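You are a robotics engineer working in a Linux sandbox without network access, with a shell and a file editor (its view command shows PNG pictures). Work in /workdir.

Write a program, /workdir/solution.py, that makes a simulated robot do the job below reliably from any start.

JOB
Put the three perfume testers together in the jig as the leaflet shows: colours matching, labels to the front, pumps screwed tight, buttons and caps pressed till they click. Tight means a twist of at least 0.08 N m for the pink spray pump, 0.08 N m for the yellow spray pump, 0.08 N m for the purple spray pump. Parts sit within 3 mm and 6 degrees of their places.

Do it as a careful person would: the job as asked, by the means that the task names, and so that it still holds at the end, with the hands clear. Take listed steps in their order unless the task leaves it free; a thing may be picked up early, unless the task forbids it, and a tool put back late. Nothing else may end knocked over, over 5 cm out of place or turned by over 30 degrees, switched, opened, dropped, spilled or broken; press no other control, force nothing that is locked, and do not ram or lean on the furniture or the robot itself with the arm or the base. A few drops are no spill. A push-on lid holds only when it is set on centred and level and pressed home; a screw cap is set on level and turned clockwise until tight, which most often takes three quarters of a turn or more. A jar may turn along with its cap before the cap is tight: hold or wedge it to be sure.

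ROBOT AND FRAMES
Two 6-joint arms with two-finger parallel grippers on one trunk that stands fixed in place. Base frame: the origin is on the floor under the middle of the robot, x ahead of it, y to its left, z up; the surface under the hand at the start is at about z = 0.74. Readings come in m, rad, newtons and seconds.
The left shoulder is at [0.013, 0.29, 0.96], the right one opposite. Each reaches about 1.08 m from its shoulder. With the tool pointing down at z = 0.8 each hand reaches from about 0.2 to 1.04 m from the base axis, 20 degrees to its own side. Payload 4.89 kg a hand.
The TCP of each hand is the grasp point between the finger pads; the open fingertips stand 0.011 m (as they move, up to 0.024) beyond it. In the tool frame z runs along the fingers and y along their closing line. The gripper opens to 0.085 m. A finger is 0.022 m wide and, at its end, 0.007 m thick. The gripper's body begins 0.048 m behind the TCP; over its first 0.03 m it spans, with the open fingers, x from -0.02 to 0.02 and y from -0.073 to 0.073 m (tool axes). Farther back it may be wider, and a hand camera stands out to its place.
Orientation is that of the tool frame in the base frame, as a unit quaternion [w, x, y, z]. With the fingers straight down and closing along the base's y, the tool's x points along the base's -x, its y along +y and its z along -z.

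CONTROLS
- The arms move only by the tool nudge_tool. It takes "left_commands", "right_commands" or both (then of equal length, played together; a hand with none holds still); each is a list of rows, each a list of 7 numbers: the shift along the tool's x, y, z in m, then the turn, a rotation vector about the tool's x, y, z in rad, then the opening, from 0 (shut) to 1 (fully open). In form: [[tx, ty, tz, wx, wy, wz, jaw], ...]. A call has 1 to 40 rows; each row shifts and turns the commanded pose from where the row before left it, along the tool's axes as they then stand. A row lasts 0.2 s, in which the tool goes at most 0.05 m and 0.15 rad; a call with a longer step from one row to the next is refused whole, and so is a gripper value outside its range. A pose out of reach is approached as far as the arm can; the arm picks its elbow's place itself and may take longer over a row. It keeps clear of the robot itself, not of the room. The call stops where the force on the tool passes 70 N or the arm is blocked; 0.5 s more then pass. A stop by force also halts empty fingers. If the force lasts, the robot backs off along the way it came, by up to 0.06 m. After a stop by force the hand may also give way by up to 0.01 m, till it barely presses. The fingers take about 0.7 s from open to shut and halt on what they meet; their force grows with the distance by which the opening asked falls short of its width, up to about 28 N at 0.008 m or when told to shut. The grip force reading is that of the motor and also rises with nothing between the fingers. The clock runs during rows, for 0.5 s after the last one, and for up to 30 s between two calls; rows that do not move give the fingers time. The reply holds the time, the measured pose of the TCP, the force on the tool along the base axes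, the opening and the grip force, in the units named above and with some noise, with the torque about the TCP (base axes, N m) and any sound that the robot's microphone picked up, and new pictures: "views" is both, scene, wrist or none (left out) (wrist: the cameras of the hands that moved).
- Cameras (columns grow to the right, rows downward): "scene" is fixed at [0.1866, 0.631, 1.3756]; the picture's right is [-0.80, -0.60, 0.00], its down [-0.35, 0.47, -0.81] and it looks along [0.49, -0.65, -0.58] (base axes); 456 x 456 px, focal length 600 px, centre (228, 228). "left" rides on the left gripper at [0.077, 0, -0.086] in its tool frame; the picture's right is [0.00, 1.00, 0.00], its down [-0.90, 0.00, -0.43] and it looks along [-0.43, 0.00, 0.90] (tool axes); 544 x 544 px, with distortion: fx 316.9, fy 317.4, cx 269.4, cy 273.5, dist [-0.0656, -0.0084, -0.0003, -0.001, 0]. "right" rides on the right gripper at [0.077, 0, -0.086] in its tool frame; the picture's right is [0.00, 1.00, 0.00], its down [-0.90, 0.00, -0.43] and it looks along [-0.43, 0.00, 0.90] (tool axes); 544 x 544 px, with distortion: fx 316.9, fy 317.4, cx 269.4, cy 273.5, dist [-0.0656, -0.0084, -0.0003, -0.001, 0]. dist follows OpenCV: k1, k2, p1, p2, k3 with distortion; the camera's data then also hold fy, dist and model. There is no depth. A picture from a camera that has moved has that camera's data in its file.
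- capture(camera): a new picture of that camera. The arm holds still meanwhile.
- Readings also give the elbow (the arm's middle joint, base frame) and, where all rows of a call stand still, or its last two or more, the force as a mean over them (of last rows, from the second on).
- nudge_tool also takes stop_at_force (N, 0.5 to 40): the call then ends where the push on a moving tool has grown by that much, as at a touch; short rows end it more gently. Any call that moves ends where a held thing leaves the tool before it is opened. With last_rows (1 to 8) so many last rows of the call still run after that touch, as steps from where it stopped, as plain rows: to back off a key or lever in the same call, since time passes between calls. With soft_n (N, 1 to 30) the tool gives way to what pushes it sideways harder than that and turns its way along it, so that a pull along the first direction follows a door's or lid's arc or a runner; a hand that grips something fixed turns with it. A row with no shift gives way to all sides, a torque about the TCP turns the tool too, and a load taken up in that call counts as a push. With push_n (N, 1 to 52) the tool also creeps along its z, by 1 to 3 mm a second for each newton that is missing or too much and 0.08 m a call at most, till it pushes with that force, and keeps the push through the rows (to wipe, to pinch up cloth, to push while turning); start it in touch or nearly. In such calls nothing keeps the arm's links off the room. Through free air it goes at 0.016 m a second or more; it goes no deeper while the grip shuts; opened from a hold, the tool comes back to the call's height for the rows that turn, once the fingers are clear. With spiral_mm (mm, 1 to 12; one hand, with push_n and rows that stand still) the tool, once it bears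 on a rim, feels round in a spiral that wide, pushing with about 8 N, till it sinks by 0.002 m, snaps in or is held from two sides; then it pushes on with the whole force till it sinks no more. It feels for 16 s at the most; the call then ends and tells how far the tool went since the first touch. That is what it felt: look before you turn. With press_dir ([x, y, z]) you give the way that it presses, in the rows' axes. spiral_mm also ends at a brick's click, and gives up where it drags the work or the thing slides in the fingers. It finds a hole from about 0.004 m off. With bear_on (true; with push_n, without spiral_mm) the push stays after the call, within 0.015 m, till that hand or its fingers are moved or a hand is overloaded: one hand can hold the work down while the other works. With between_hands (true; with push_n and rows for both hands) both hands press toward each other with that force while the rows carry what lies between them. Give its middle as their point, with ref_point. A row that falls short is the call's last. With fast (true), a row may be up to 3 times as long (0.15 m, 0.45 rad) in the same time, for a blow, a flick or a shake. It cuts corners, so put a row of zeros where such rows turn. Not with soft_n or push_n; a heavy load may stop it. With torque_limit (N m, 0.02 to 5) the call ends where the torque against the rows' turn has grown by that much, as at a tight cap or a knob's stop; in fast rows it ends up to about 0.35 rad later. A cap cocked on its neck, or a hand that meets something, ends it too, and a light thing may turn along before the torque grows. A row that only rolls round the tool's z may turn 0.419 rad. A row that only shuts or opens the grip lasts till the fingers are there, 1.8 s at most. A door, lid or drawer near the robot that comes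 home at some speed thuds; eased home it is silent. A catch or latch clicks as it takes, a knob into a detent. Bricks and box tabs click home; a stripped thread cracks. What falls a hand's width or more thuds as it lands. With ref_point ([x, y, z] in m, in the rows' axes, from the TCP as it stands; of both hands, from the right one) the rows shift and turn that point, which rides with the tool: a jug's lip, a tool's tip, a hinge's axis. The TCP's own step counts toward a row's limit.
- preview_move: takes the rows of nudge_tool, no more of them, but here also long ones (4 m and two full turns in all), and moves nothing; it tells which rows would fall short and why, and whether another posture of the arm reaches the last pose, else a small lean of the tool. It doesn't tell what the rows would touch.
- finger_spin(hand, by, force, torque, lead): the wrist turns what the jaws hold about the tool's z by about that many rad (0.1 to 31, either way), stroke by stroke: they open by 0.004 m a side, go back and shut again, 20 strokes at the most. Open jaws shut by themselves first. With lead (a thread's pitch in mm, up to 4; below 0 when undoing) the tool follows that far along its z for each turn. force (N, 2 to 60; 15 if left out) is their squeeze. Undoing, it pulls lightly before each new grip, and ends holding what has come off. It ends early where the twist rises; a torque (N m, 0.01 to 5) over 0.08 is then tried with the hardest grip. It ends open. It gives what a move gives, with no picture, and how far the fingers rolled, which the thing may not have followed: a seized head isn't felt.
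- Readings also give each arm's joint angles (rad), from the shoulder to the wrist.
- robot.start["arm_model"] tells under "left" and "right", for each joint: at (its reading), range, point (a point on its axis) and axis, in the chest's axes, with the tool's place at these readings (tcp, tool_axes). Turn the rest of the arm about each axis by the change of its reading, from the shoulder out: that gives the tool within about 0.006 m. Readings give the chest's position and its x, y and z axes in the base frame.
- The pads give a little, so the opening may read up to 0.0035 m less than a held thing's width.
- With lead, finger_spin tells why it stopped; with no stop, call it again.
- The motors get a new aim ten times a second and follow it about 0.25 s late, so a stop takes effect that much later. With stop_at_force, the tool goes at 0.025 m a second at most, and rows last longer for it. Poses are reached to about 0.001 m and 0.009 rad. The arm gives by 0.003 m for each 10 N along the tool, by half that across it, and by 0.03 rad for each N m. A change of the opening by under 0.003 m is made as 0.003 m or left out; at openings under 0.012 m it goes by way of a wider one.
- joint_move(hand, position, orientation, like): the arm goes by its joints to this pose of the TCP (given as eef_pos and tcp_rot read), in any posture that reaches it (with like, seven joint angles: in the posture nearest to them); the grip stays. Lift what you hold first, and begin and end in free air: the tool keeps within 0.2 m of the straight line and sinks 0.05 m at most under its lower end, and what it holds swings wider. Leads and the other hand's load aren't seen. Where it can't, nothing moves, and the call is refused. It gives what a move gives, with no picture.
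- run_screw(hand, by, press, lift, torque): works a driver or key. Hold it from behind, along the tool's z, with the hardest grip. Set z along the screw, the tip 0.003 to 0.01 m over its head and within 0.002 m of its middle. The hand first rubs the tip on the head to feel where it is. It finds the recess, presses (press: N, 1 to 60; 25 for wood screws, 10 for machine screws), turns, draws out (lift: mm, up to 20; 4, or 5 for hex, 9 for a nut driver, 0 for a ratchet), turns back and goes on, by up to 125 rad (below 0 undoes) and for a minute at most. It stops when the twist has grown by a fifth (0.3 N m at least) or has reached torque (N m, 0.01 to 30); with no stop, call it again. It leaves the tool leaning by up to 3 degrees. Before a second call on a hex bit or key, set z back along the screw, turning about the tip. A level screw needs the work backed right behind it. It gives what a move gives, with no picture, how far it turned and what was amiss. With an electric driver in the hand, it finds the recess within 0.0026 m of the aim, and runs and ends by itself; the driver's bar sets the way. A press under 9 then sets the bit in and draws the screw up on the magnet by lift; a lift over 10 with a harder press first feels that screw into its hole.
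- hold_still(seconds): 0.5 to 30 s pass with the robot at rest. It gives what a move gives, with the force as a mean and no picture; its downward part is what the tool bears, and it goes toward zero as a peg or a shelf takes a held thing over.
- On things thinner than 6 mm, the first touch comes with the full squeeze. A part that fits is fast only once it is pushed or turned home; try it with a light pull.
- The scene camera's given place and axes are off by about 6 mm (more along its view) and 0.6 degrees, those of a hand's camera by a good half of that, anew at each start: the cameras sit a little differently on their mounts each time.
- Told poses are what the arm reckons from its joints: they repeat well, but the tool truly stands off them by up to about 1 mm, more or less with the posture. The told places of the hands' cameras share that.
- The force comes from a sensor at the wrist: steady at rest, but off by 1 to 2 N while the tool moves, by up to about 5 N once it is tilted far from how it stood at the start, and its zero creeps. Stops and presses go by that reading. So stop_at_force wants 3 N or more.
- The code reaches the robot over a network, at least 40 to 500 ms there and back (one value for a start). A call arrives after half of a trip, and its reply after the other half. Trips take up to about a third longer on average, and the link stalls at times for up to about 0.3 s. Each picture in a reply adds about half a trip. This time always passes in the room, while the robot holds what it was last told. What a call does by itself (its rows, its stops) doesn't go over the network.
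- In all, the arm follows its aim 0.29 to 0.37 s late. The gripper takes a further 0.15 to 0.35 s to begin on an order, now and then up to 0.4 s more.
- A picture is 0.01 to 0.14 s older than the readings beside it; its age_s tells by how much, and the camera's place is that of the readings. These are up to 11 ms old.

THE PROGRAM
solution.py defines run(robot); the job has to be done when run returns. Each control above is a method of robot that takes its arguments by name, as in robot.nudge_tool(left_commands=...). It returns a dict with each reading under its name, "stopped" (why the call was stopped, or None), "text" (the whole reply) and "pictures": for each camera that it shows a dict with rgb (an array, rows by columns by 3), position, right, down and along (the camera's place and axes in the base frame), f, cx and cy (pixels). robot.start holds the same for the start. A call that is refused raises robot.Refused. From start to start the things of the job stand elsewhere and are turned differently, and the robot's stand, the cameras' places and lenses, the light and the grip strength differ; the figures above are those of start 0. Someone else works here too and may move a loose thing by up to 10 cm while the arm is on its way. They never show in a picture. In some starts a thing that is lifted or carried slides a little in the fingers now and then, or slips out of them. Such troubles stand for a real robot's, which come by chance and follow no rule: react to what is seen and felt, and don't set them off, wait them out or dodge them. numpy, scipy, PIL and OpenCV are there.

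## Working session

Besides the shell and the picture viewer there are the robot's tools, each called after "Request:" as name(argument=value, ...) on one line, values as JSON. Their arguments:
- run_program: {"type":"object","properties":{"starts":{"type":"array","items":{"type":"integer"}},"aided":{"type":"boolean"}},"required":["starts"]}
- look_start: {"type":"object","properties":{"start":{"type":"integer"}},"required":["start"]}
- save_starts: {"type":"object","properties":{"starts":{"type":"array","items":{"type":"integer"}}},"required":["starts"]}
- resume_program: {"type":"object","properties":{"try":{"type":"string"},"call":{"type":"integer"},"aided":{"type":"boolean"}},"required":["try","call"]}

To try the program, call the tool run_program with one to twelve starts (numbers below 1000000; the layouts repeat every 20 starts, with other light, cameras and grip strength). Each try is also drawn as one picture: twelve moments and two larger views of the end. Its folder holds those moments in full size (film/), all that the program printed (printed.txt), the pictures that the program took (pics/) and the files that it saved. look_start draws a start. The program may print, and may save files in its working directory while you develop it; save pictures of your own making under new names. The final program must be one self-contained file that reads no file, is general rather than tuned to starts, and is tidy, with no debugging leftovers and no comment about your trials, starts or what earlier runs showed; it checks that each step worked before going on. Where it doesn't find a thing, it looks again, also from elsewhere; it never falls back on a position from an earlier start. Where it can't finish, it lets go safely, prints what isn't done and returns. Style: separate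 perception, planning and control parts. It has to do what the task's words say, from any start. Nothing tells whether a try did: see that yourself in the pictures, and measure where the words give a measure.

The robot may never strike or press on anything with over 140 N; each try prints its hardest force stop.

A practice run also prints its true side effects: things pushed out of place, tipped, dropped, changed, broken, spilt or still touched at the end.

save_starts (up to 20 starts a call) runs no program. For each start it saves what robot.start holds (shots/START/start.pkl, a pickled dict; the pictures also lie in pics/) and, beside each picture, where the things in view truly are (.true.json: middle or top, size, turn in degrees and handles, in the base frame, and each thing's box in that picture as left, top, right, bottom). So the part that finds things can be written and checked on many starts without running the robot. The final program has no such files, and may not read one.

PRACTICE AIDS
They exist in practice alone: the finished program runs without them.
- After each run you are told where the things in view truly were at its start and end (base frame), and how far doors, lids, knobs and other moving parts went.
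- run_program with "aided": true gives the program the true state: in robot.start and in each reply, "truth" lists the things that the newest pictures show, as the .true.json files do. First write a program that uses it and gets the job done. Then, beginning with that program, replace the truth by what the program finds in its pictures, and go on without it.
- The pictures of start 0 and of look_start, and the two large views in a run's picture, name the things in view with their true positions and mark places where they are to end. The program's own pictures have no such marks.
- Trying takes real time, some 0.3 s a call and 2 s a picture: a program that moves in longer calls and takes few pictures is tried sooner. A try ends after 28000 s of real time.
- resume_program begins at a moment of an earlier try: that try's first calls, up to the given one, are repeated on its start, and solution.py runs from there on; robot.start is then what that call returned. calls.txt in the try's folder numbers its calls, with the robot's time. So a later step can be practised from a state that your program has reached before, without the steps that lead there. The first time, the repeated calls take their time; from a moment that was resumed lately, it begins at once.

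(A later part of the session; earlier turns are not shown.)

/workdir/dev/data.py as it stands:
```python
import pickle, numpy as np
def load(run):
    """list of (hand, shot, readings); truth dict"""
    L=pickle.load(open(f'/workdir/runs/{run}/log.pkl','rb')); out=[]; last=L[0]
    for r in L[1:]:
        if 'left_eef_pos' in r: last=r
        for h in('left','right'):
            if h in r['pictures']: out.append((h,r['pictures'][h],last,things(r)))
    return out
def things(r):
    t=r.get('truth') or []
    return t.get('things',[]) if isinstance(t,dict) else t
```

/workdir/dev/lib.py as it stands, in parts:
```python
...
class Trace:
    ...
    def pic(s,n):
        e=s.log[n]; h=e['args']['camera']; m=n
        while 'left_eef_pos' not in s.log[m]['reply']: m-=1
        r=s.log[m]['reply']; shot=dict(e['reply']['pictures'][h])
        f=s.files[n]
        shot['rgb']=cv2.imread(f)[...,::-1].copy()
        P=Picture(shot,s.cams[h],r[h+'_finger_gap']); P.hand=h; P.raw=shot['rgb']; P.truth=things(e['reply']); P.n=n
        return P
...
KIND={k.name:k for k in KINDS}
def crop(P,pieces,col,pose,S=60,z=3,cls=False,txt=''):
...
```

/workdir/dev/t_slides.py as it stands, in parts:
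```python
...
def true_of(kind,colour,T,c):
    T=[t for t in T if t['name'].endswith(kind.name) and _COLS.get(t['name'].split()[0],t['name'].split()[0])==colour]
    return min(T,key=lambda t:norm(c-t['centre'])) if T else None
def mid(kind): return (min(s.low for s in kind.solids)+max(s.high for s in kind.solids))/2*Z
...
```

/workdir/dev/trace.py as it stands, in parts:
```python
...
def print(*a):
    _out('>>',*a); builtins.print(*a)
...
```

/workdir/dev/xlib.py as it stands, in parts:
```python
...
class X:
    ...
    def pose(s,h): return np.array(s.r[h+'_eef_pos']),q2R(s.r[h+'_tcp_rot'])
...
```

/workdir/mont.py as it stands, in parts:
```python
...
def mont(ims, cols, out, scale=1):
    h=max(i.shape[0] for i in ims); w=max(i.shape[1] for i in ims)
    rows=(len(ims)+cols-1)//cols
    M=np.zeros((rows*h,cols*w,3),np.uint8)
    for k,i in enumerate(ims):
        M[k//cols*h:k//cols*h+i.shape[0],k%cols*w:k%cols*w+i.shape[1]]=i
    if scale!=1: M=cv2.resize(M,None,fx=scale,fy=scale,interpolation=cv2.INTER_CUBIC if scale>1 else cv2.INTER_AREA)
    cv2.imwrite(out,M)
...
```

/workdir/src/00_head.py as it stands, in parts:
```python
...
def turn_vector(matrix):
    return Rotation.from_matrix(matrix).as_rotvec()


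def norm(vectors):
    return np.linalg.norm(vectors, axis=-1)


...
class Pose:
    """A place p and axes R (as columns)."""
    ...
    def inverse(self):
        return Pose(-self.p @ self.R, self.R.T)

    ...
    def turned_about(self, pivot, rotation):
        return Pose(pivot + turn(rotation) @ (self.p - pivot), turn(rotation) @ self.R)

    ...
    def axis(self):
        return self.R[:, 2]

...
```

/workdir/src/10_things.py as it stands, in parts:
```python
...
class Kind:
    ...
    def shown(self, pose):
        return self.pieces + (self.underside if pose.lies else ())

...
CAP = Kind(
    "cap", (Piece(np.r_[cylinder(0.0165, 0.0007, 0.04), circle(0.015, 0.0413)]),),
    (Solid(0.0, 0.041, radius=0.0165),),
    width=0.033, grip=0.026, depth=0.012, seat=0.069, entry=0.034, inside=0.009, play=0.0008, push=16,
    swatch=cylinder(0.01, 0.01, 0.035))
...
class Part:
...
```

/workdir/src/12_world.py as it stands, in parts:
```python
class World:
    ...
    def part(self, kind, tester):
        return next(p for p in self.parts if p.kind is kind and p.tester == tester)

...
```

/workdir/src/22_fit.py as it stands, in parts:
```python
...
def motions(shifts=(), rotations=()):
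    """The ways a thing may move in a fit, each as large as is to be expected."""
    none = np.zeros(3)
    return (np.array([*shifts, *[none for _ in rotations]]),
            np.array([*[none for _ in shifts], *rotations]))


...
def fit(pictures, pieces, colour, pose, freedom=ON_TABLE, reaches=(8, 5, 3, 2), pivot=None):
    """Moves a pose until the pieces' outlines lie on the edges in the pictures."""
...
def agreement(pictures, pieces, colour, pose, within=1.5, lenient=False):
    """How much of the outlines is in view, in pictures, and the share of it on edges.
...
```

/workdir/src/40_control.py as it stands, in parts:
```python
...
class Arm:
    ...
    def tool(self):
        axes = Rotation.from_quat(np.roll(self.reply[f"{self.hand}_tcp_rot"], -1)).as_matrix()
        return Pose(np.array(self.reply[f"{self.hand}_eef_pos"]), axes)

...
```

```bash
cd /workdir && grep "purple cap" runs/012_start1/out.txt | grep -v touch | cut -c1-170; echo;  grep "yellow cap" runs/012_start14/out.txt | grep -v touch| cut -c1-170; echo;  grep "purple cap" runs/012_start5/out.txt | grep -v touch| cut -c1-170; echo; grep "purple button" runs/012_start0/out.txt | cut -c1-170; echo; grep -h " cap " runs/012_start*/out.txt | grep -B1 "sight" | grep held | cut -c1-120
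```

```text
[306 641s] relief purple cap [np.float64(0.21887271404266356), None]
[306 641s] grasp purple cap left [ 0.806   0.0121  0.7676 -3.1034  0.22  ] 0.053 False
[309 650s] hover purple cap err [1.2 1.  0.5] tilt 90/90 dyaw 179
[311 651s] hover purple cap err [1.2 0.9 0.5] tilt 90/90 dyaw 179
[315 656s] last purple cap err [1.4 0.9 0.5] tilt 90/90 dyaw -180
[317 658s] shut purple cap [[24.5 -0.2 17.3] -77.0 err [1.7 1.8 0.4] tilt 90/90 dyaw -89]
[319 660s] held purple cap [[24.5  0.3 17.3] -77.0 err [ 0.9  1.3 -0.3] tilt 90/90 dyaw -89] False
[321 668s] held purple cap [[24.5  0.4 17.3] -77.0 err [-0.4  1.6 -0.5] tilt 90/90 dyaw -88] False
[325 674s] grasp purple cap left [0.7312 0.1804 0.7688 0.0085 0.6   ] 0.053 True
[328 678s] hover purple cap err [ 0.3  1.6 -0.5] tilt 90/90 dyaw -91
[330 679s] hover purple cap err [ 0.4  1.4 -0.5] tilt 90/90 dyaw -91
[335 685s] last purple cap err [ 0.3  1.6 -0.5] tilt 90/90 dyaw -90
[337 687s] shut purple cap [[18.8 -0.2 27.4] -55.4 err [1.2 0.6 0.5] tilt 90/90 dyaw -89]
[339 689s] held purple cap [[18.   0.5 30.1] -53.9 err [ 0.6  1.4 -1.6] tilt 88/90 dyaw -89] True
[341 694s] held purple cap [[18.   0.5 30.1] -53.9 err [ 1.5  1.1 -0.6] tilt 0/2] False
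[341 694s] sight purple cap [-0.0002  0.0008  0.    ]
[354 711s] held purple cap [[18.   0.5 30.1] -53.9 err [ 1.8  1.6 -0.8] tilt 1/2] False
[354 711s] sight purple cap [-0.0001  0.0006  0.    ]
[379 747s] push purple cap -0.0003 True
[382 750s] done purple cap err [-0.2  1.3 -0.5] tilt 0/0

[281 651s] relief yellow cap [np.float64(0.1249861264228821), np.float64(0.7490595197677612)]
[281 651s] grasp yellow cap left [ 0.5507  0.3941  0.7685 -1.843   0.79  ] 0.053 True
[283 658s] hover yellow cap err [-0.9 -0.4  0.5] tilt 90/90 dyaw -180
[285 660s] hover yellow cap err [-1.  -0.7  0.5] tilt 90/90 dyaw -180
[289 665s] last yellow cap err [-1.1 -0.8  0.5] tilt 90/90 dyaw -180
[291 668s] shut yellow cap [[15.6 -0.1 32.9] -44.6 err [-0.6 -2.5 -1. ] tilt 90/90 dyaw -91]
[293 670s] held yellow cap [[16.5 -0.3 36.4] -45.8 err [ 0.   0.6 -2.6] tilt 91/90 dyaw -90] True
[295 676s] held yellow cap [[16.5 -0.2 36.4] -45.8 err [ 0.8  0.2 -1.9] tilt 0/1] False
[295 676s] sight yellow cap [-0.0009  0.      0.    ]
[313 700s] held yellow cap [[16.5 -0.2 36.4] -45.8 err [ 1.4  0.4 -1.8] tilt 0/1] False
[313 700s] sight yellow cap [-0.0009 -0.0004  0.    ]
[338 737s] push yellow cap -0.0018 True
[341 740s] done yellow cap err [-0.9  0.5 -0.5] tilt 0/0

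[316 632s] relief purple cap [np.float64(1.0066295266151428), np.float64(0.13154738664627075)]
[316 632s] grasp purple cap left [0.6974 0.2755 0.7685 0.3387 0.79  ] 0.053 True
[318 635s] hover purple cap err [-0.1 -0.4  0.5] tilt 90/90 dyaw 180
[320 636s] hover purple cap err [-0.1 -0.2  0.5] tilt 90/90 dyaw 180
[324 641s] last purple cap err [ 0.  -0.2  0.5] tilt 90/90 dyaw 180
[326 642s] shut purple cap [[15.5 -0.2 33. ] -44.7 err [ 0.6  0.5 -1. ] tilt 90/90 dyaw 78]
[328 644s] held purple cap [[15.6 -0.2 35.4] -45.2 err [-1.  -0.3 -2.6] tilt 90/90 dyaw 78] True
[330 649s] held purple cap [[15.6 -0.1 35.4] -45.2 err [ 0.8 -0.1 -2. ] tilt 0/1] False
[330 649s] sight purple cap [-0.0011  0.      0.    ]
[343 665s] held purple cap [[15.6 -0.2 35.4] -45.2 err [ 0.9 -0.5 -2. ] tilt 0/1] False
[343 665s] sight purple cap [-0.001  0.     0.   ]
[368 698s] push purple cap -0.0016 True
[371 701s] done purple cap err [-1.2  0.1 -0.5] tilt 0/0

[219 480s] grasp purple button right [ 0.5135 -0.2709  0.7665 -0.0081  0.    ] 0.035 True
[221 484s] hover purple button err [ 0.2 -0.4  0. ] tilt 0/0
[223 485s] hover purple button err [ 0.4 -0.3  0. ] tilt 0/0
[227 490s] last purple button err [ 0.4 -0.4  0. ] tilt 0/0
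[229 491s] shut purple button [[-0.3 -0.1 26.8] 0.0 err [ 0.6  0.  -0.1] tilt 0/0]
[231 493s] held purple button [[-0.3 -0.4 26.8] 0.0 err [-0.   0.4 -0.3] tilt 0/0] False
[233 497s] held purple button [[ 0.1 -0.5 26.2] 8.3 err [-0.2  0.1  1.2] tilt 9/0] True
[235 498s] held purple button [[ 0.1 -0.6 26.2] 8.3 err [-0.4 -0.   0.9] tilt 0/8] False
[235 498s] sight purple button [0.0005 0.0002 0.    ]
[237 501s] touch purple button 0.0012 False
[238 502s] push purple button 0.0012 False
[239 503s] push purple button 0.0003 False
[241 506s] touch purple button -0.0014 False
[242 507s] push purple button -0.0014 False
[243 508s] push purple button -0.0016 False
[245 511s] touch purple button -0.0025 False
[246 512s] push purple button -0.0034 False
[247 513s] push purple button -0.005 True
[250 516s] done purple button err [0.3 0.2 0. ] tilt 0/0

[265 536s] held pink cap [[-0.  -0.  36.3] 0.2 err [-0.3  0.2 -0.2] tilt 0/0] False
[289 574s] held yellow cap [[15.3 -0.2 33.3] -44.6 err [-0.7  0.3  0.8] tilt 0/0] False
[317 616s] held purple cap [[15.6  0.2 32.7] -44.8 err [-0.4  0.5  0.2] tilt 0/0] False
[268 584s] held pink cap [[-0.5  0.6 36.7] 0.0 err [1.  1.5 0.3] tilt 1/1] False
[297 628s] held yellow cap [[15.7  0.8 32.8] -44.6 err [-0.1  1.6  0.4] tilt 0/0] False
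[341 694s] held purple cap [[18.   0.5 30.1] -53.9 err [ 1.5  1.1 -0.6] tilt 0/2] False
[354 711s] held purple cap [[18.   0.5 30.1] -53.9 err [ 1.8  1.6 -0.8] tilt 1/2] False
[268 626s] held pink cap [[16.8 -0.1 33.8] -46.9 err [ 0.4  0.1 -2. ] tilt 0/2] False
[295 676s] held yellow cap [[16.5 -0.2 36.4] -45.8 err [ 0.8  0.2 -1.9] tilt 0/1] False
[313 700s] held yellow cap [[16.5 -0.2 36.4] -45.8 err [ 1.4  0.4 -1.8] tilt 0/1] False
[355 759s] held purple cap [[-0.2 -0.2 37.4] 0.1 err [-0.3  0.4  0. ] tilt 0/0] False
[280 591s] held pink cap [[ 0.2  0.1 36.9] -0.5 err [ 1.5  0.  -0.2] tilt 0/0] False
[263 614s] held pink cap [[ 0.2  0.2 36.3] -0.1 err [0.5 0.7 0.1] tilt 0/0] False
[287 663s] held yellow cap [[15.9  0.  30.5] -49.8 err [-1.2  0.3 -0.7] tilt 0/0] False
[307 694s] held purple cap [[-0.2  0.  36. ] -0.4 err [ 0.2 -0.2  0. ] tilt 0/0] False
[275 577s] held pink cap [[-0.7 -0.2 36.8] -0.1 err [ 0.3 -0.2  0.7] tilt 0/0] False
[298 604s] held yellow cap [[ 0.4 -0.4 37. ] 0.0 err [0.5 0.3 0.1] tilt 0/0] False
[318 629s] held purple cap [[ 0.1 -0.1 36.9] -0.1 err [ 1.1 -0.3 -0.2] tilt 0/0] False
[330 644s] held purple cap [[ 0.1 -0.1 36.9] -0.1 err [ 0.4 -0.6 -0.4] tilt 0/2] False
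[277 584s] held pink cap [[-0.6 -0.2 37.3] -0.1 err [0.4 0.  0.4] tilt 1/0] False
[298 610s] held yellow cap [[ 0.5  0.  37.1] 0.1 err [ 0.6 -0.7  0.2] tilt 0/0] False
[318 635s] held purple cap [[-0.   0.3 37.3] 0.4 err [ 0.3 -0.3  0.6] tilt 0/0] False
[277 625s] held pink cap [[-0.   0.1 36.7] 0.0 err [ 0.   0.1 -0.1] tilt 0/0] False
[305 672s] held yellow cap [[ 0.8  0.2 37.2] -0.1 err [ 0.5 -0.3  0.4] tilt 0/0] False
[327 702s] held purple cap [[-0.   0.1 36.8] -0.0 err [ 1.2  0.5 -0.2] tilt 0/1] False
[279 570s] held pink cap [[ 0.2 -0.3 37. ] 0.0 err [-1.2  0.1 -0.3] tilt 0/0] False
[303 607s] held yellow cap [[16.3 -0.  35. ] -45.7 err [ 0.3 -0.1 -1.7] tilt 1/1] False
[330 649s] held purple cap [[15.6 -0.1 35.4] -45.2 err [ 0.8 -0.1 -2. ] tilt 0/1] False
[343 665s] held purple cap [[15.6 -0.2 35.4] -45.2 err [ 0.9 -0.5 -2. ] tilt 0/1] False
```

```bash
cd /workdir && cat dev/t_slides.py dev/t_hold.py; ls runs | sed 's/_start.*//' | uniq -c
```

```text
exec(open('dev/lib.py').read())
_COLS={'rose':'pink','mimosa':'yellow','violet':'purple','spray':'white'}
def true_of(kind,colour,T,c):
    T=[t for t in T if t['name'].endswith(kind.name) and _COLS.get(t['name'].split()[0],t['name'].split()[0])==colour]
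    return min(T,key=lambda t:norm(c-t['centre'])) if T else None
def mid(kind): return (min(s.low for s in kind.solids)+max(s.high for s in kind.solids))/2*Z
if __name__=='__main__':
  for run in sys.argv[1:]:
    T=Trace(run); ref=None
    for n in T.notes:
        if n[1] not in('shut','held'): continue
        kind=KIND[n[2]]; part=Part(kind,n[3]); e=T.log[n[0]]; h=e['args']['camera']
        tool=told_pose(e['reply']['pictures'][h])@T.cams[h].mount.inverse()
        if n[1]=='shut': hold=Pose(*n[5][0])
        c=(tool@hold)(mid(kind)); t=true_of(kind,part.colour,things(e['reply']),c)
        if t is None: continue
        d=(np.array(t['centre'])-c)
        if n[1]=='shut': ref=d; continue
        tl=np.degrees(np.arccos((tool@hold).axis[2]))
        if abs(d[2]-ref[2])>0.0018 or norm(d-ref)>0.004 or abs(tl-t['tilt'])>2: print(run,n[0],n[2],n[3],'world',((d-ref)*1000).round(1),'tool',((d-ref)@tool.R*1000).round(1),'tilt',round(tl),t['tilt'])
# which way to estimate the hold gives the smallest error at the tester?
exec(open('dev/lib.py').read())
from t_slides import true_of, mid
import collections
R=collections.defaultdict(list); YW=collections.defaultdict(list)
def centred(tool,part,pose):
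    h=tool.inverse()@pose; return h.moved(-h(part.kind.grip*Z)[1]*Y)
def blend(a,b): return a.moved((b.p-a.p)/2,turn_vector(b.R@a.R.T)/2)
for run in sys.argv[1:]:
    T=Trace(run); W=T.world(); jig=W.fixtures[JIG].p; truejig=np.round(jig/0.05)*0.05
    for p in W.parts: p.pose=W.pocket(p.tester,p.kind.seat)
    H=None
    for n in T.notes:
        if n[1] not in('last','shut','held'): continue
        kind=KIND[n[2]]; part=W.part(kind,n[3]); P=T.pic(n[0])
        if n[1]=='last':
            if not n[5]: continue
            hover=Pose(*n[4]); last=Pose(*n[5][0]); Pl=P; continue
        if n[1]=='shut':
            shut=track([P],part,last,(4,3,2)) or last
            H={'hover':centred(P.tool,part,hover),'last':centred(P.tool,part,last),'shut':centred(P.tool,part,shut),'l+s':centred(P.tool,part,blend(last,shut)),'h+l':centred(P.tool,part,blend(last,hover)),'h+ls':centred(P.tool,part,blend(blend(last,shut),hover))}
            first=True
            continue
        nom=W.pocket(part.tester,kind.seat)
        c=(P.tool@H['hover'])(mid(kind)); t=true_of(kind,part.colour,P.truth,c)
        if t is None or norm((c-nom.p)[:2])>0.02 or t['tilt']>3 or not first or abs(c[2]-t['centre'][2])>0.0026: continue
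        first=False
        seat=seat_seen(P,part,W)
        if kind is BOTTLE: tt=truejig+[0,(1-COLOURS.index(part.tester))*0.07,0]
        else:
            b=true_of(BOTTLE,part.tester,P.truth,nom.p)
            if b is None: continue
            tt=np.array(b['centre'])
        yaw=heading(P.tool.R[:,1])-np.pi/2; Rz=turn(yaw*Z)
        tilted=P.tool.R[2,2]>-0.95
        for k,h in H.items():
            pose=fit([P],kind.pieces,part.tones,P.tool@h,motions([0.001*P.tool.R[:,1]]),(3,2))
            e=lambda s:(((pose(mid(kind))-t['centre'])-(s.p-tt))@Rz)[:2]*1000
            R[n[2],tilted,k].append(np.r_[e(seat),e(nom)])
            if kind is BOTTLE:
                YW[k].append(wrap(np.degrees(pose.yaw)-t['yaw']-90,90))
        if kind is BOTTLE:
            pose=fit([P],kind.pieces,part.tones,P.tool@H['l+s'],motions([0.001*P.tool.R[:,1]],[0.02*Z]),(3,2))
            YW['sightfit'].append(wrap(np.degrees(pose.yaw)-t['yaw']-90,90)); YW['true'].append(t['yaw'])
for k in sorted(R): print(k,len(R[k]),'sight|nominal mean',np.mean(R[k],0).round(2),'sd',np.std(R[k],0).round(2),'rms',np.sqrt((np.array(R[k])[:,:2]**2).sum(1).mean()).round(2))
for k in YW: print(k,np.mean(YW[k]).round(2),np.std(YW[k]).round(2),np.abs(YW[k]).max().round(2))
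print(YW['true'])
      1 002
      1 003
      2 004
      1 005
      1 006
      1 007
      1 008
     10 009
      3 010
     12 011
     12 012
      4 013
```

```bash
cd /workdir && cat > dev/t_diff.py <<'EOF'
exec(open('dev/lib.py').read())
from t_slides import true_of, mid
import collections
def free(P,part,hold,wide):
    pose,(x,y,z)=P.tool@hold,P.tool.R.T; pieces,pads=part.kind.shown(pose),pose(part.kind.grip*Z)
    def score(c,w=1.5):
        seen,met=agreement([P],pieces,part.tones,c,within=w,lenient=True); return met*seen/(seen+0.05)
    steady=fit([P],pieces,part.tones,pose,motions([0.001*y],[0.01*pose.axis]),(3,2))
    sliding=motions([0.0015*x,0.001*y,0.004*z],[0.1*y])
    starts=[steady]
    if wide: starts+=[steady.moved(s*z) for s in(-0.004,0.004)]+[steady.turned_about(pads,s*y) for s in(-.3,-.15,.15,.3)]
    moved=max((fit([P],pieces,part.tones,s,sliding,(6,3,2) if wide else (3,2),pads) for s in starts),key=score)
    inv=P.tool.inverse()
    return inv@steady,inv@moved,score(steady),score(moved)
S=collections.defaultdict(list)
for run in sys.argv[1:]:
    T=Trace(run)
    for n in T.notes:
        if n[1] not in('shut','held'): continue
        kind=KIND[n[2]]; part=Part(kind,n[3]); P=T.pic(n[0]); g=kind.grip*Z
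        if n[1]=='shut':
            hold=Pose(*n[5][0]); _,A,s0,s1=free(P,part,hold,False); gone=False
            c=(P.tool@hold)(mid(kind)); t=true_of(kind,part.colour,P.truth,c); ref=(np.array(t['centre'])-c)@P.tool.R if t else None
            S[n[2],bool(abs(hold.axis[2])<0.9),'A-hold'].append(np.r_[(A(g)-hold(g))*1000,np.degrees(turn_vector(A.R@hold.R.T)[1]),s0,s1]); continue
        c=(P.tool@hold)(mid(kind)); t=true_of(kind,part.colour,P.truth,c)
        if t is None or ref is None or gone: continue
        d=((np.array(t['centre'])-c)@P.tool.R-ref)*1000; tl=np.degrees(np.arccos(np.clip((P.tool@hold).axis[2],-1,1)))-t['tilt']
        if abs(tl)>45: continue
        st,B,s0,s1=free(P,part,A,True); e=np.r_[(B(g)-st(g))*1000,np.degrees(turn_vector(B.R@st.R.T)[1])]
        real=abs(d[2])>2.0 and P.tool.R[2,2]<-0.95 or norm(d)>3.6 or abs(tl)>3.5
        if real or norm(e[:3])>1.5 or abs(e[3])>4 or s1-s0>0.2: print(run,n[0],n[2],n[3],'REAL' if real else '    ',d.round(1),round(tl),'| fit',e.round(1),round(s0,2),round(s1,2),'pitch',round(np.degrees(np.arctan2(hold.axis[0],-hold.axis[2]))))
        if real: gone=True
        else: S[n[2],bool(abs(hold.axis[2])<0.9),'B-A'].append(np.r_[e,s0,s1])
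for k in sorted(S): print(k,len(S[k]),'mean',np.mean(S[k],0).round(2),'sd',np.std(S[k],0).round(2))
EOF
(python3 dev/t_diff.py $(ls runs | grep '^012') > v/o1.txt 2>&1 &  python3 dev/t_diff.py $(ls runs | grep '^011') > v/o2.txt 2>&1; wait); cat v/o1.txt v/o2.txt
```

```text
012_start0 233 button purple      [ 0.7 -0.5  0.9] 0 | fit [ 1.5 -0.4 -0.7 -8.3] 0.66 0.81 pitch 0
012_start1 202 button pink      [ 0.5  0.  -0.4] 0 | fit [-0.6  0.1  0.5  6.6] 0.85 0.85 pitch 0
012_start1 339 cap purple      [ 0.2 -0.2  0.1] 0 | fit [-0.6 -0.   1.2  0.1] 0.7 0.92 pitch -55
012_start13 152 bottle yellow      [-0.6  1.3  0. ] -3 | fit [-0.8  0.1 -0.3  2.9] 0.5 0.9 pitch 0
012_start13 210 bottle yellow REAL [-2.   0.1 -1.5] -9 | fit [-1.6  0.2 -2.3  9.2] 0.21 0.87 pitch 0
012_start13 355 button pink      [-0.  -0.2  0. ] 0 | fit [ 1.4 -0.1 -1.1 -8.7] 0.81 0.77 pitch 0
012_start13 372 button yellow      [-0.6 -0.5 -0.3] 0 | fit [ 1.3 -0.  -1.4 -9.1] 0.77 0.84 pitch 0
012_start14 162 pump yellow      [-0.9  0.4  0.1] 0 | fit [ 0.   0.  -0.1  4.1] 0.87 0.88 pitch 0
012_start14 224 button yellow      [-0.1  0.4 -0. ] -1 | fit [ 1.5 -0.2 -1.5 -8.2] 0.68 0.72 pitch 0
012_start14 241 button purple      [-0.3  0.8 -0.4] 0 | fit [-0.4 -0.   0.2  7.9] 0.77 0.81 pitch 0
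012_start14 266 cap pink      [-0.4 -0.3  0.8] -1 | fit [-0.7  0.   2.2  3.1] 0.84 0.9 pitch -45
012_start14 268 cap pink      [-3.1  0.  -0.1] 0 | fit [-1.   0.1  2.6  3.1] 0.65 0.83 pitch -45
012_start14 293 cap yellow      [-0.5  0.1  0.5] 0 | fit [-0.5 -0.   1.9  3.6] 0.62 0.91 pitch -45
012_start14 295 cap yellow      [-2.7 -0.2  0.8] 0 | fit [-0.2 -0.   1.4  4.7] 0.74 0.91 pitch -45
012_start14 313 cap yellow      [-2.2 -0.4  0.5] 0 | fit [-0.3 -0.   1.5  4.7] 0.73 0.91 pitch -45
012_start14 355 cap purple      [-0.4  0.8  0.8] 0 | fit [-1.3  0.   1.1  2.8] 0.79 0.83 pitch 0
012_start15 133 pump pink      [-0.4 -0.4  0.1] 0 | fit [ 0.2  0.  -0.5  5.6] 0.85 0.89 pitch 0
012_start15 198 button pink      [ 0.2 -0.4 -0.5] 0 | fit [  1.1   0.   -0.7 -10. ] 0.64 0.72 pitch 0
012_start15 200 button pink      [-0.4 -0.1  0.5] 0 | fit [ 0.1 -0.2 -0.8 15.2] 0.56 0.58 pitch 0
012_start15 220 button yellow      [-0.8  0.2  0.4] 0 | fit [-0.3  0.   0.1  8.6] 0.81 0.85 pitch 0
012_start15 366 button yellow REAL [-0.2  0.7 -1. ] -42 | fit [  0.9  -0.1  -1.8 -10.1] 0.22 0.66 pitch 0
012_start15 548 button yellow REAL [1.2 0.1 0.4] -45 | fit [-1.1  0.3 -4.8 -0.6] 0.05 0.36 pitch -1
012_start16 238 button yellow      [-0.2 -0.1  0.1] 0 | fit [-0.2 -0.1 -0.5 16.2] 0.65 0.72 pitch 0
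012_start16 258 button purple      [-0.5 -0.  -0.4] 0 | fit [-0.9  0.   1.   5.8] 0.81 0.86 pitch 0
012_start16 260 button purple      [ 0.1 -0.3 -0.2] 0 | fit [-0.6  0.1  0.1 16.2] 0.64 0.68 pitch 0
012_start16 278 cap pink      [ 0.3 -1.   0.4] 0 | fit [-1.5  0.   1.2  3.2] 0.91 0.91 pitch 0
012_start16 280 cap pink      [ 0.7 -1.  -0.1] 0 | fit [-1.4  0.   1.1  3.2] 0.91 0.91 pitch 0
012_start17 137 pump pink      [-0.8 -0.1  0.2] 0 | fit [-0.2 -0.   0.1  4.1] 0.87 0.9 pitch 0
012_start17 199 button pink      [-0.   0.4 -0.7] 0 | fit [ 0.6 -0.1 -0.3 -5.8] 0.71 0.85 pitch 0
012_start17 222 button yellow      [-0.5 -0.3  0. ] 0 | fit [-0.7  0.1  0.5 16.5] 0.75 0.71 pitch 0
012_start17 243 button purple      [ 0.3 -1.  -0.2] 0 | fit [ 1.2 -0.1 -0.8 -9.6] 0.68 0.7 pitch 0
012_start18 95 bottle yellow      [-0.5  0.6  0.1] 0 | fit [-0.7 -0.   1.2  0.5] 0.62 0.83 pitch 0
012_start18 213 button pink      [-0.3 -0.3 -0.1] 1 | fit [ 0.5 -0.3 -0.1 -6.4] 0.85 0.85 pitch 0
012_start18 215 button pink      [ 0.4 -0.3 -0. ] 0 | fit [ 1.3 -0.2 -1.  -9.1] 0.77 0.8 pitch 0
012_start18 232 button yellow      [-0.3 -0.3 -0.4] 0 | fit [  0.4  -0.1   1.7 -16.3] 0.38 0.4 pitch 0
012_start18 273 cap pink      [ 0.   0.  -1.2] 0 | fit [-1.4  0.   1.1  3. ] 0.91 0.92 pitch 0
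012_start18 275 cap pink      [-0.9 -0.2 -0. ] 0 | fit [-1.5  0.   1.2  3.2] 0.91 0.92 pitch 0
012_start18 316 cap purple      [-0.1  0.3  0.4] 0 | fit [-1.3 -0.   1.   2.5] 0.9 0.91 pitch 0
012_start18 318 cap purple      [0.2 0.1 0.4] 0 | fit [-1.4  0.   1.1  3. ] 0.91 0.91 pitch 0
012_start2 61 bottle pink      [ 0.2  0.4 -0. ] 0 | fit [ 1.2 -0.1 -1.9 -1.2] 0.67 0.69 pitch -13
012_start2 121 bottle purple REAL [1.2 0.1 2.9] 0 | fit [-0.2  0.1  2.8  0.1] 0.17 0.64 pitch 0
012_start2 235 button yellow      [ 0.3  1.1 -0.5] 0 | fit [-0.9  0.1  1.   7.2] 0.64 0.68 pitch 0
012_start2 257 button purple      [ 0.3 -0.7  0.2] 0 | fit [-0.6 -0.1  0.7  6.6] 0.78 0.81 pitch 0
012_start4 103 bottle yellow      [0.4 0.1 0.5] 0 | fit [-4.7  0.1  5.9 13.4] 0.36 0.41 pitch -25
012_start4 213 button pink      [ 0.3 -0.2 -0.5] 0 | fit [ 0.8 -0.1 -0.8 -4.9] 0.81 0.85 pitch 0
012_start4 234 button yellow      [ 0.2  0.3 -0.1] 0 | fit [-1.1 -0.1  1.4  5.7] 0.81 0.85 pitch 0
012_start4 257 button purple      [-0.6 -0.4  0. ] 0 | fit [ 1.4  0.  -1.6 -7. ] 0.8 0.82 pitch 0
012_start4 275 cap pink      [ 0.2 -0.3  0.2] 0 | fit [-1.7  0.   1.3  3.5] 0.91 0.92 pitch 0
012_start4 303 cap yellow      [-0.1  0.3  0.8] 0 | fit [ 1.6  0.  -1.3 -3. ] 0.91 0.92 pitch 0
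012_start4 305 cap yellow      [-0.1  0.3  1. ] 0 | fit [ 1.5  0.  -1.4 -2.7] 0.91 0.91 pitch 0
012_start5 207 button pink      [-0.4 -0.2  0.2] 0 | fit [ 1.2 -0.1 -0.8 -9.2] 0.75 0.85 pitch 0
012_start5 228 button yellow      [-0.3  0.1  0.2] 0 | fit [ 2.3  0.  -4.9  6.5] 0.52 0.71 pitch 0
012_start5 301 cap yellow      [ 0.  -0.2  0.6] 0 | fit [-0.3 -0.   1.1  2.7] 0.66 0.92 pitch -45
012_start5 303 cap yellow      [-2.2 -0.   1.3] 0 | fit [-0.2  0.1  0.8  3.4] 0.59 0.86 pitch -45
012_start5 328 cap purple      [-0.1  0.2  0.2] 0 | fit [-0.4 -0.   1.3  2.7] 0.66 0.88 pitch -45
012_start5 330 cap purple      [-2.1  0.4  0.8] 0 | fit [-0.3 -0.   1.   3.5] 0.61 0.88 pitch -45
012_start5 343 cap purple      [-2.1  0.8  0.7] 0 | fit [-0.  -0.   0.5  4.1] 0.61 0.89 pitch -45
('bottle', False, 'A-hold') 37 mean [-0.63  0.09  0.61 -0.18  0.7   0.75] sd [0.54 0.29 0.49 0.26 0.12 0.11]
('bottle', False, 'B-A') 70 mean [-0.09  0.    0.07  0.16  0.76  0.78] sd [0.65 0.02 0.82 1.7  0.11 0.1 ]
('button', False, 'A-hold') 35 mean [-0.08 -0.04  0.12 -0.64  0.61  0.63] sd [0.17 0.51 0.48 0.67 0.22 0.2 ]
('button', False, 'B-A') 65 mean [ 0.17 -0.06 -0.02 -0.51  0.75  0.78] sd [0.67 0.09 0.93 6.25 0.1  0.09]
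('cap', False, 'A-hold') 16 mean [ 0.35  0.02  0.1  -1.4   0.86  0.91] sd [0.14 0.18 0.23 0.31 0.06 0.  ]
('cap', False, 'B-A') 33 mean [-0.07  0.01  0.03  0.35  0.91  0.91] sd [0.89 0.02 0.74 1.76 0.02 0.01]
('cap', True, 'A-hold') 12 mean [ 0.64  0.15  0.42 -1.11  0.42  0.85] sd [0.47 0.31 0.81 1.21 0.26 0.04]
('cap', True, 'B-A') 26 mean [-0.24  0.01  0.76  2.    0.79  0.89] sd [0.29 0.06 0.72 1.69 0.12 0.03]
('pump', False, 'A-hold') 33 mean [-0.45 -0.14  0.62  0.38  0.92  0.92] sd [0.35 0.39 0.47 0.59 0.04 0.02]
('pump', False, 'B-A') 66 mean [-0.04 -0.    0.04  1.21  0.89  0.9 ] sd [0.22 0.02 0.33 1.58 0.05 0.04]
011_start10 84 bottle pink      [-1.9  0.4 -0.6] 1 | fit [ 1.4  0.1 -2.3 -0.8] 0.75 0.79 pitch 0
011_start10 102 bottle pink REAL [-0.2 -0.3  2.4] 0 | fit [ 0.1  0.   2.2 -0.4] 0.34 0.89 pitch 0
011_start10 187 pump yellow      [0.5 0.8 0. ] 0 | fit [ 0.3  0.  -0.7  4.7] 0.9 0.88 pitch 0
011_start10 229 button pink      [-0.2  0.8 -0.7] 0 | fit [-0.4  0.1 -0.3 15.8] 0.76 0.77 pitch 0
011_start10 231 button pink      [-0.1  0.1 -0.1] 0 | fit [ 0.8 -0.  -0.9 -4.6] 0.58 0.66 pitch 0
011_start10 256 button yellow      [-0.5 -0.3 -0.4] 0 | fit [-1.2  0.   1.5  7.4] 0.7 0.79 pitch 0
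011_start10 258 button yellow      [-0.3 -0.7  0.1] 0 | fit [ 0.7 -0.  -0.6 -4.8] 0.76 0.84 pitch 0
011_start10 363 cap purple      [-1.2 -0.2 -0.2] 0 | fit [-0.8  0.   1.9  2.6] 0.65 0.89 pitch -40
011_start10 365 cap purple      [-2.8 -0.2  0. ] 0 | fit [-0.5 -0.   1.4  3.6] 0.64 0.91 pitch -40
011_start10 371 cap purple      [-2.4  0.2  0.2] 0 | fit [-0.5  0.   1.   2.8] 0.68 0.9 pitch -40
011_start11 89 bottle yellow REAL [ 1.3 -0.1  3.3] 0 | fit [-0.8  0.   4.7  0.6] 0.23 0.78 pitch 0
011_start11 152 bottle purple REAL [-0.9  0.   4.6] -1 | fit [-0.3 -0.   4.9  0.8] 0.29 0.73 pitch 0
011_start11 202 pump pink      [ 1.2 -0.1 -0.6] 0 | fit [-0.   0.  -0.3  4.3] 0.89 0.87 pitch 0
011_start11 243 pump purple REAL [ 0.   0.1 -3. ] 0 | fit [-0.3 -0.  -2.3  0.8] 0.4 0.94 pitch 0
011_start11 264 button pink      [ 0.1 -0.3 -0.4] 0 | fit [ 1.5 -0.1 -1.5 -7.9] 0.75 0.85 pitch 0
011_start11 266 button pink      [-0.4 -0.5 -0.6] 0 | fit [-0.7  0.2  0.5 16.8] 0.81 0.81 pitch 0
011_start11 298 button yellow      [-0.  -0.   0.5] 0 | fit [ 1.5 -0.1 -1.7 -7.2] 0.85 0.89 pitch 0
011_start11 300 button yellow      [ 0.2 -0.3 -0.4] 0 | fit [-0.6  0.2  0.1 16.4] 0.76 0.79 pitch 0
011_start11 318 button purple      [ 0.4  0.3 -0.7] 0 | fit [-0.8  0.1  0.5 15.2] 0.85 0.85 pitch 0
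011_start11 320 button purple      [ 0.6  0.4 -0.6] 0 | fit [ 0.7 -0.1 -0.7 -4.6] 0.81 0.81 pitch 0
011_start11 398 cap purple      [ 1.7 -1.9  0.2] 0 | fit [-0.8  0.1  1.3 -1.6] 0.81 0.85 pitch -45
011_start12 165 pump yellow REAL [-0.2  0.1 -2.9] 0 | fit [ 0.1 -0.1 -3.1  0.4] 0.32 0.91 pitch 0
011_start12 231 button yellow      [-0.6  0.2 -0.5] 0 | fit [ 1.6 -0.1 -1.9 -6.9] 0.77 0.78 pitch 0
011_start12 316 cap yellow REAL [-1.9 -0.2  2.6] -15 | fit [-3.3  0.   3.1 13.5] 0.28 0.92 pitch -45
011_start12 365 cap purple      [-1.5 -0.2  0.5] 0 | fit [-0.4 -0.1  1.7  3.8] 0.78 0.81 pitch -45
011_start2 59 bottle pink      [ 1.1 -0.4 -0.5] 0 | fit [ 1.1 -0.  -1.8 -1.2] 0.69 0.69 pitch -13
011_start2 201 button pink      [-0.3 -0.1 -0. ] 0 | fit [ 1.6  0.  -1.7 -8. ] 0.89 0.9 pitch 0
011_start2 203 button pink      [ 0.1  0.2 -0.5] 0 | fit [ 0.6 -0.2 -0.3 -5.7] 0.71 0.77 pitch 0
011_start2 221 button yellow      [ 0.5  0.4 -0.7] 1 | fit [ 1.5 -0.1 -1.3 -8.4] 0.9 0.9 pitch 0
011_start2 246 button purple      [-0.3 -0.8 -0.5] 0 | fit [ 0.6 -0.3 -0.3 -5.8] 0.77 0.81 pitch 0
011_start2 248 button purple      [-0.5 -0.5 -0.2] 0 | fit [ 1.4 -0.2 -1.1 -8.5] 0.81 0.85 pitch 0
011_start3 201 button pink      [-0.8 -0.   0. ] 0 | fit [ 0.5 -0.   0.1 -6.4] 0.52 0.52 pitch 0
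011_start3 223 button yellow      [-0.1 -0.1 -0.6] 0 | fit [ 0.3 -0.  -1.2  7.9] 0.72 0.8 pitch 0
011_start3 299 cap yellow      [1.  0.1 0.7] 0 | fit [-0.5 -0.   1.2  1.1] 0.67 0.92 pitch -44
011_start3 301 cap yellow      [-0.3 -2.   0.1] 0 | fit [-0.5  0.   1.1  1.2] 0.68 0.92 pitch -44
011_start4 64 bottle pink REAL [-1.3 -0.5  2.9] 1 | fit [ 0.3 -0.1  2.6 -0.4] 0.4 0.79 pitch 0
011_start4 82 bottle yellow      [-0.6 -0.3 -0. ] 0 | fit [-4.6  0.1  5.8 13.9] 0.34 0.45 pitch -25
011_start5 225 button yellow      [-0.8  0.1 -0.1] 0 | fit [-0.7 -0.   1.5 -1.3] 0.58 0.7 pitch 0
011_start5 227 button yellow      [ 0.  -0.2  0.1] 0 | fit [ 1.6 -0.2 -1.6 -7. ] 0.8 0.81 pitch 0
011_start5 246 button purple      [-0.3  0.4  0.5] 0 | fit [ 0.8 -0.  -0.7 -4.4] 0.76 0.76 pitch 0
011_start5 248 button purple      [-0.6 -0.3  0.2] 0 | fit [ 0.7  0.  -0.7 -4.7] 0.76 0.84 pitch 0
011_start5 271 cap pink      [0.8 0.8 0.2] 0 | fit [-1.2 -0.   1.   2.7] 0.91 0.92 pitch 0
011_start5 299 cap yellow      [-0.1  0.2  0.4] 0 | fit [-0.3  0.   0.8  2.1] 0.68 0.91 pitch -45
011_start5 301 cap yellow      [-2.5  0.5  1.4] 0 | fit [ 0.2  0.2 -0.   4.1] 0.6 0.88 pitch -45
011_start5 323 cap purple      [-0.5  0.2  0.4] 0 | fit [-0.5 -0.   1.7  3.1] 0.64 0.89 pitch -45
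011_start5 325 cap purple      [-2.2 -0.1  2.2] 0 | fit [-0.3 -0.   1.4  3.9] 0.63 0.88 pitch -45
011_start6 124 pump pink      [-0.7 -0.7  0.3] 0 | fit [-0.1  0.  -0.   4.2] 0.9 0.9 pitch 0
011_start6 188 button pink      [0.1 0.1 0.1] 0 | fit [ 1.3 -0.2 -0.9 -9.6] 0.89 0.89 pitch 0
011_start6 190 button pink      [-0.1  0.6  0.4] 0 | fit [ 1.2 -0.2 -0.9 -9.7] 0.75 0.76 pitch 0
011_start6 207 button yellow      [-0.5 -0.2  0.1] 0 | fit [-0.1  0.1 -0.2  7.1] 0.89 0.89 pitch 0
011_start6 231 button purple      [-0.5 -0.1 -0.2] 1 | fit [ 1.5 -0.  -1.5 -7.9] 0.79 0.8 pitch 0
011_start7 115 bottle purple      [0.1 0.3 0.3] 0 | fit [-1.5 -0.   2.   1. ] 0.65 0.75 pitch 0
011_start7 117 bottle purple      [ 0.7  1.5 -0.1] 1 | fit [-1.7  0.1  2.3  1.1] 0.55 0.69 pitch 0
011_start7 199 button pink      [ 0.4 -0.9 -0.3] 0 | fit [ 1.3 -0.2 -0.9 -9.5] 0.73 0.78 pitch 0
011_start7 217 button yellow      [1.1 0.2 0.1] 0 | fit [-0.3  0.   0.1  7.5] 0.59 0.64 pitch 0
011_start7 219 button yellow      [0.6 0.5 0.3] 0 | fit [ 1.4 -0.2 -1.2 -8.7] 0.68 0.72 pitch 0
011_start7 238 button purple      [ 0.3 -0.4 -0.2] 0 | fit [ 0.9 -0.1 -0.7 -5. ] 0.85 0.86 pitch 0
011_start8 104 bottle purple      [-0.   0.3  0.3] -1 | fit [-1.8 -0.1  2.8  0.9] 0.66 0.76 pitch 0
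011_start8 106 bottle purple      [0.6 0.6 0.5] -1 | fit [-1.8  0.   2.8  0.9] 0.57 0.79 pitch 0
011_start8 187 button pink      [ 0.5 -0.2 -0.2] 0 | fit [ 1.4  0.  -1.3 -8. ] 0.77 0.81 pitch 0
011_start8 189 button pink      [-0.1  0.1  0.2] 0 | fit [ 0.6 -0.2 -0.2 -5.4] 0.81 0.81 pitch 0
011_start8 207 button yellow      [ 0.5  0.  -0.4] 0 | fit [ 1.3 -0.6 -0.9 -8.7] 0.73 0.77 pitch 0
011_start8 234 button purple      [ 0.8  0.1 -0.5] 0 | fit [ 0.7 -0.1 -0.6 -4.7] 0.64 0.68 pitch 0
011_start8 302 cap yellow      [-0.2 -0.4  0.1] 0 | fit [-0.3 -0.   0.9  1.8] 0.69 0.92 pitch -45
011_start8 304 cap yellow      [-2.5 -0.3 -0.2] 0 | fit [-0.4 -0.   1.2  2.1] 0.65 0.91 pitch -45
011_start8 322 cap purple      [-0.   0.8 -0.1] 0 | fit [-1.1 -0.   1.   2. ] 0.91 0.91 pitch 0
011_start9 68 bottle pink REAL [-0.9  3.8 -1. ] 0 | fit [-0.3  0.   0.4  0.1] 0.81 0.8 pitch 0
011_start9 284 button purple      [-0.1  0.3 -0.6] 0 | fit [ 1.5 -0.1 -1.7 -6.9] 0.82 0.85 pitch 0
011_start9 324 cap pink      [ 0.4 -0.3  0.1] 0 | fit [-0.4 -0.   1.5  3.3] 0.61 0.91 pitch -45
011_start9 326 cap pink      [-0.7 -0.5  0.6] 0 | fit [-0.8  0.1  2.   2.7] 0.75 0.87 pitch -45
011_start9 332 cap pink      [-1.4  0.2  0.4] 0 | fit [-0.6  0.   1.7  3.3] 0.69 0.9 pitch -45
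011_start9 381 cap purple      [-0.1  0.3  1.1] 0 | fit [-1.4  0.   1.1  3.2] 0.89 0.89 pitch 0
('bottle', False, 'A-hold') 38 mean [-0.3   0.08  0.04 -0.22  0.71  0.76] sd [0.56 0.26 0.66 0.53 0.15 0.1 ]
('bottle', False, 'B-A') 81 mean [-0.11  0.    0.17  0.26  0.77  0.79] sd [0.74 0.03 0.99 1.66 0.1  0.09]
('button', False, 'A-hold') 30 mean [ 0.02  0.23 -0.26 -0.23  0.7   0.7 ] sd [0.15 0.4  0.34 0.48 0.16 0.16]
('button', False, 'B-A') 61 mean [ 0.39 -0.06 -0.26 -1.84  0.77  0.8 ] sd [0.74 0.12 0.82 6.3  0.09 0.08]
('cap', False, 'A-hold') 7 mean [ 0.5  -0.06 -0.04 -0.55  0.85  0.91] sd [0.19 0.15 0.12 0.11 0.07 0.01]
('cap', False, 'B-A') 15 mean [-0.16  0.    0.11  0.49  0.91  0.91] sd [0.69 0.01 0.59 1.34 0.01 0.01]
('cap', True, 'A-hold') 25 mean [ 0.77  0.07  0.64 -0.22  0.37  0.83] sd [0.67 0.22 0.87 0.79 0.22 0.09]
('cap', True, 'B-A') 57 mean [-0.23  0.01  0.52  0.73  0.83  0.9 ] sd [0.29 0.05 0.66 1.68 0.1  0.03]
('pump', False, 'A-hold') 30 mean [-0.16  0.13  0.27  0.46  0.91  0.93] sd [0.28 0.33 0.39 0.54 0.04 0.02]
('pump', False, 'B-A') 57 mean [ 0.02  0.   -0.04  0.9   0.9   0.92] sd [0.21 0.01 0.32 1.41 0.05 0.04]
```

```bash
cd /workdir && cat > dev/t_tmp.py <<'EOF'
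exec(open('dev/lib.py').read())
ims=[]
for run,ns in (('012_start14',(291,293,295)),('012_start5',(326,328,330))):
    T=Trace(run); N=[n for n in T.notes if n[1]=='shut' and n[0]==ns[0]][0]; hold=Pose(*N[5][0]); part=Part(CAP,N[3])
    for n in ns:
        P=T.pic(n); ims.append(crop(P,CAP.pieces,part.tones,P.tool@hold,S=80,z=3,txt=n))
mont(ims,3,'v/a.png')
EOF
python3 dev/t_tmp.py
```

```text
(no output)
```

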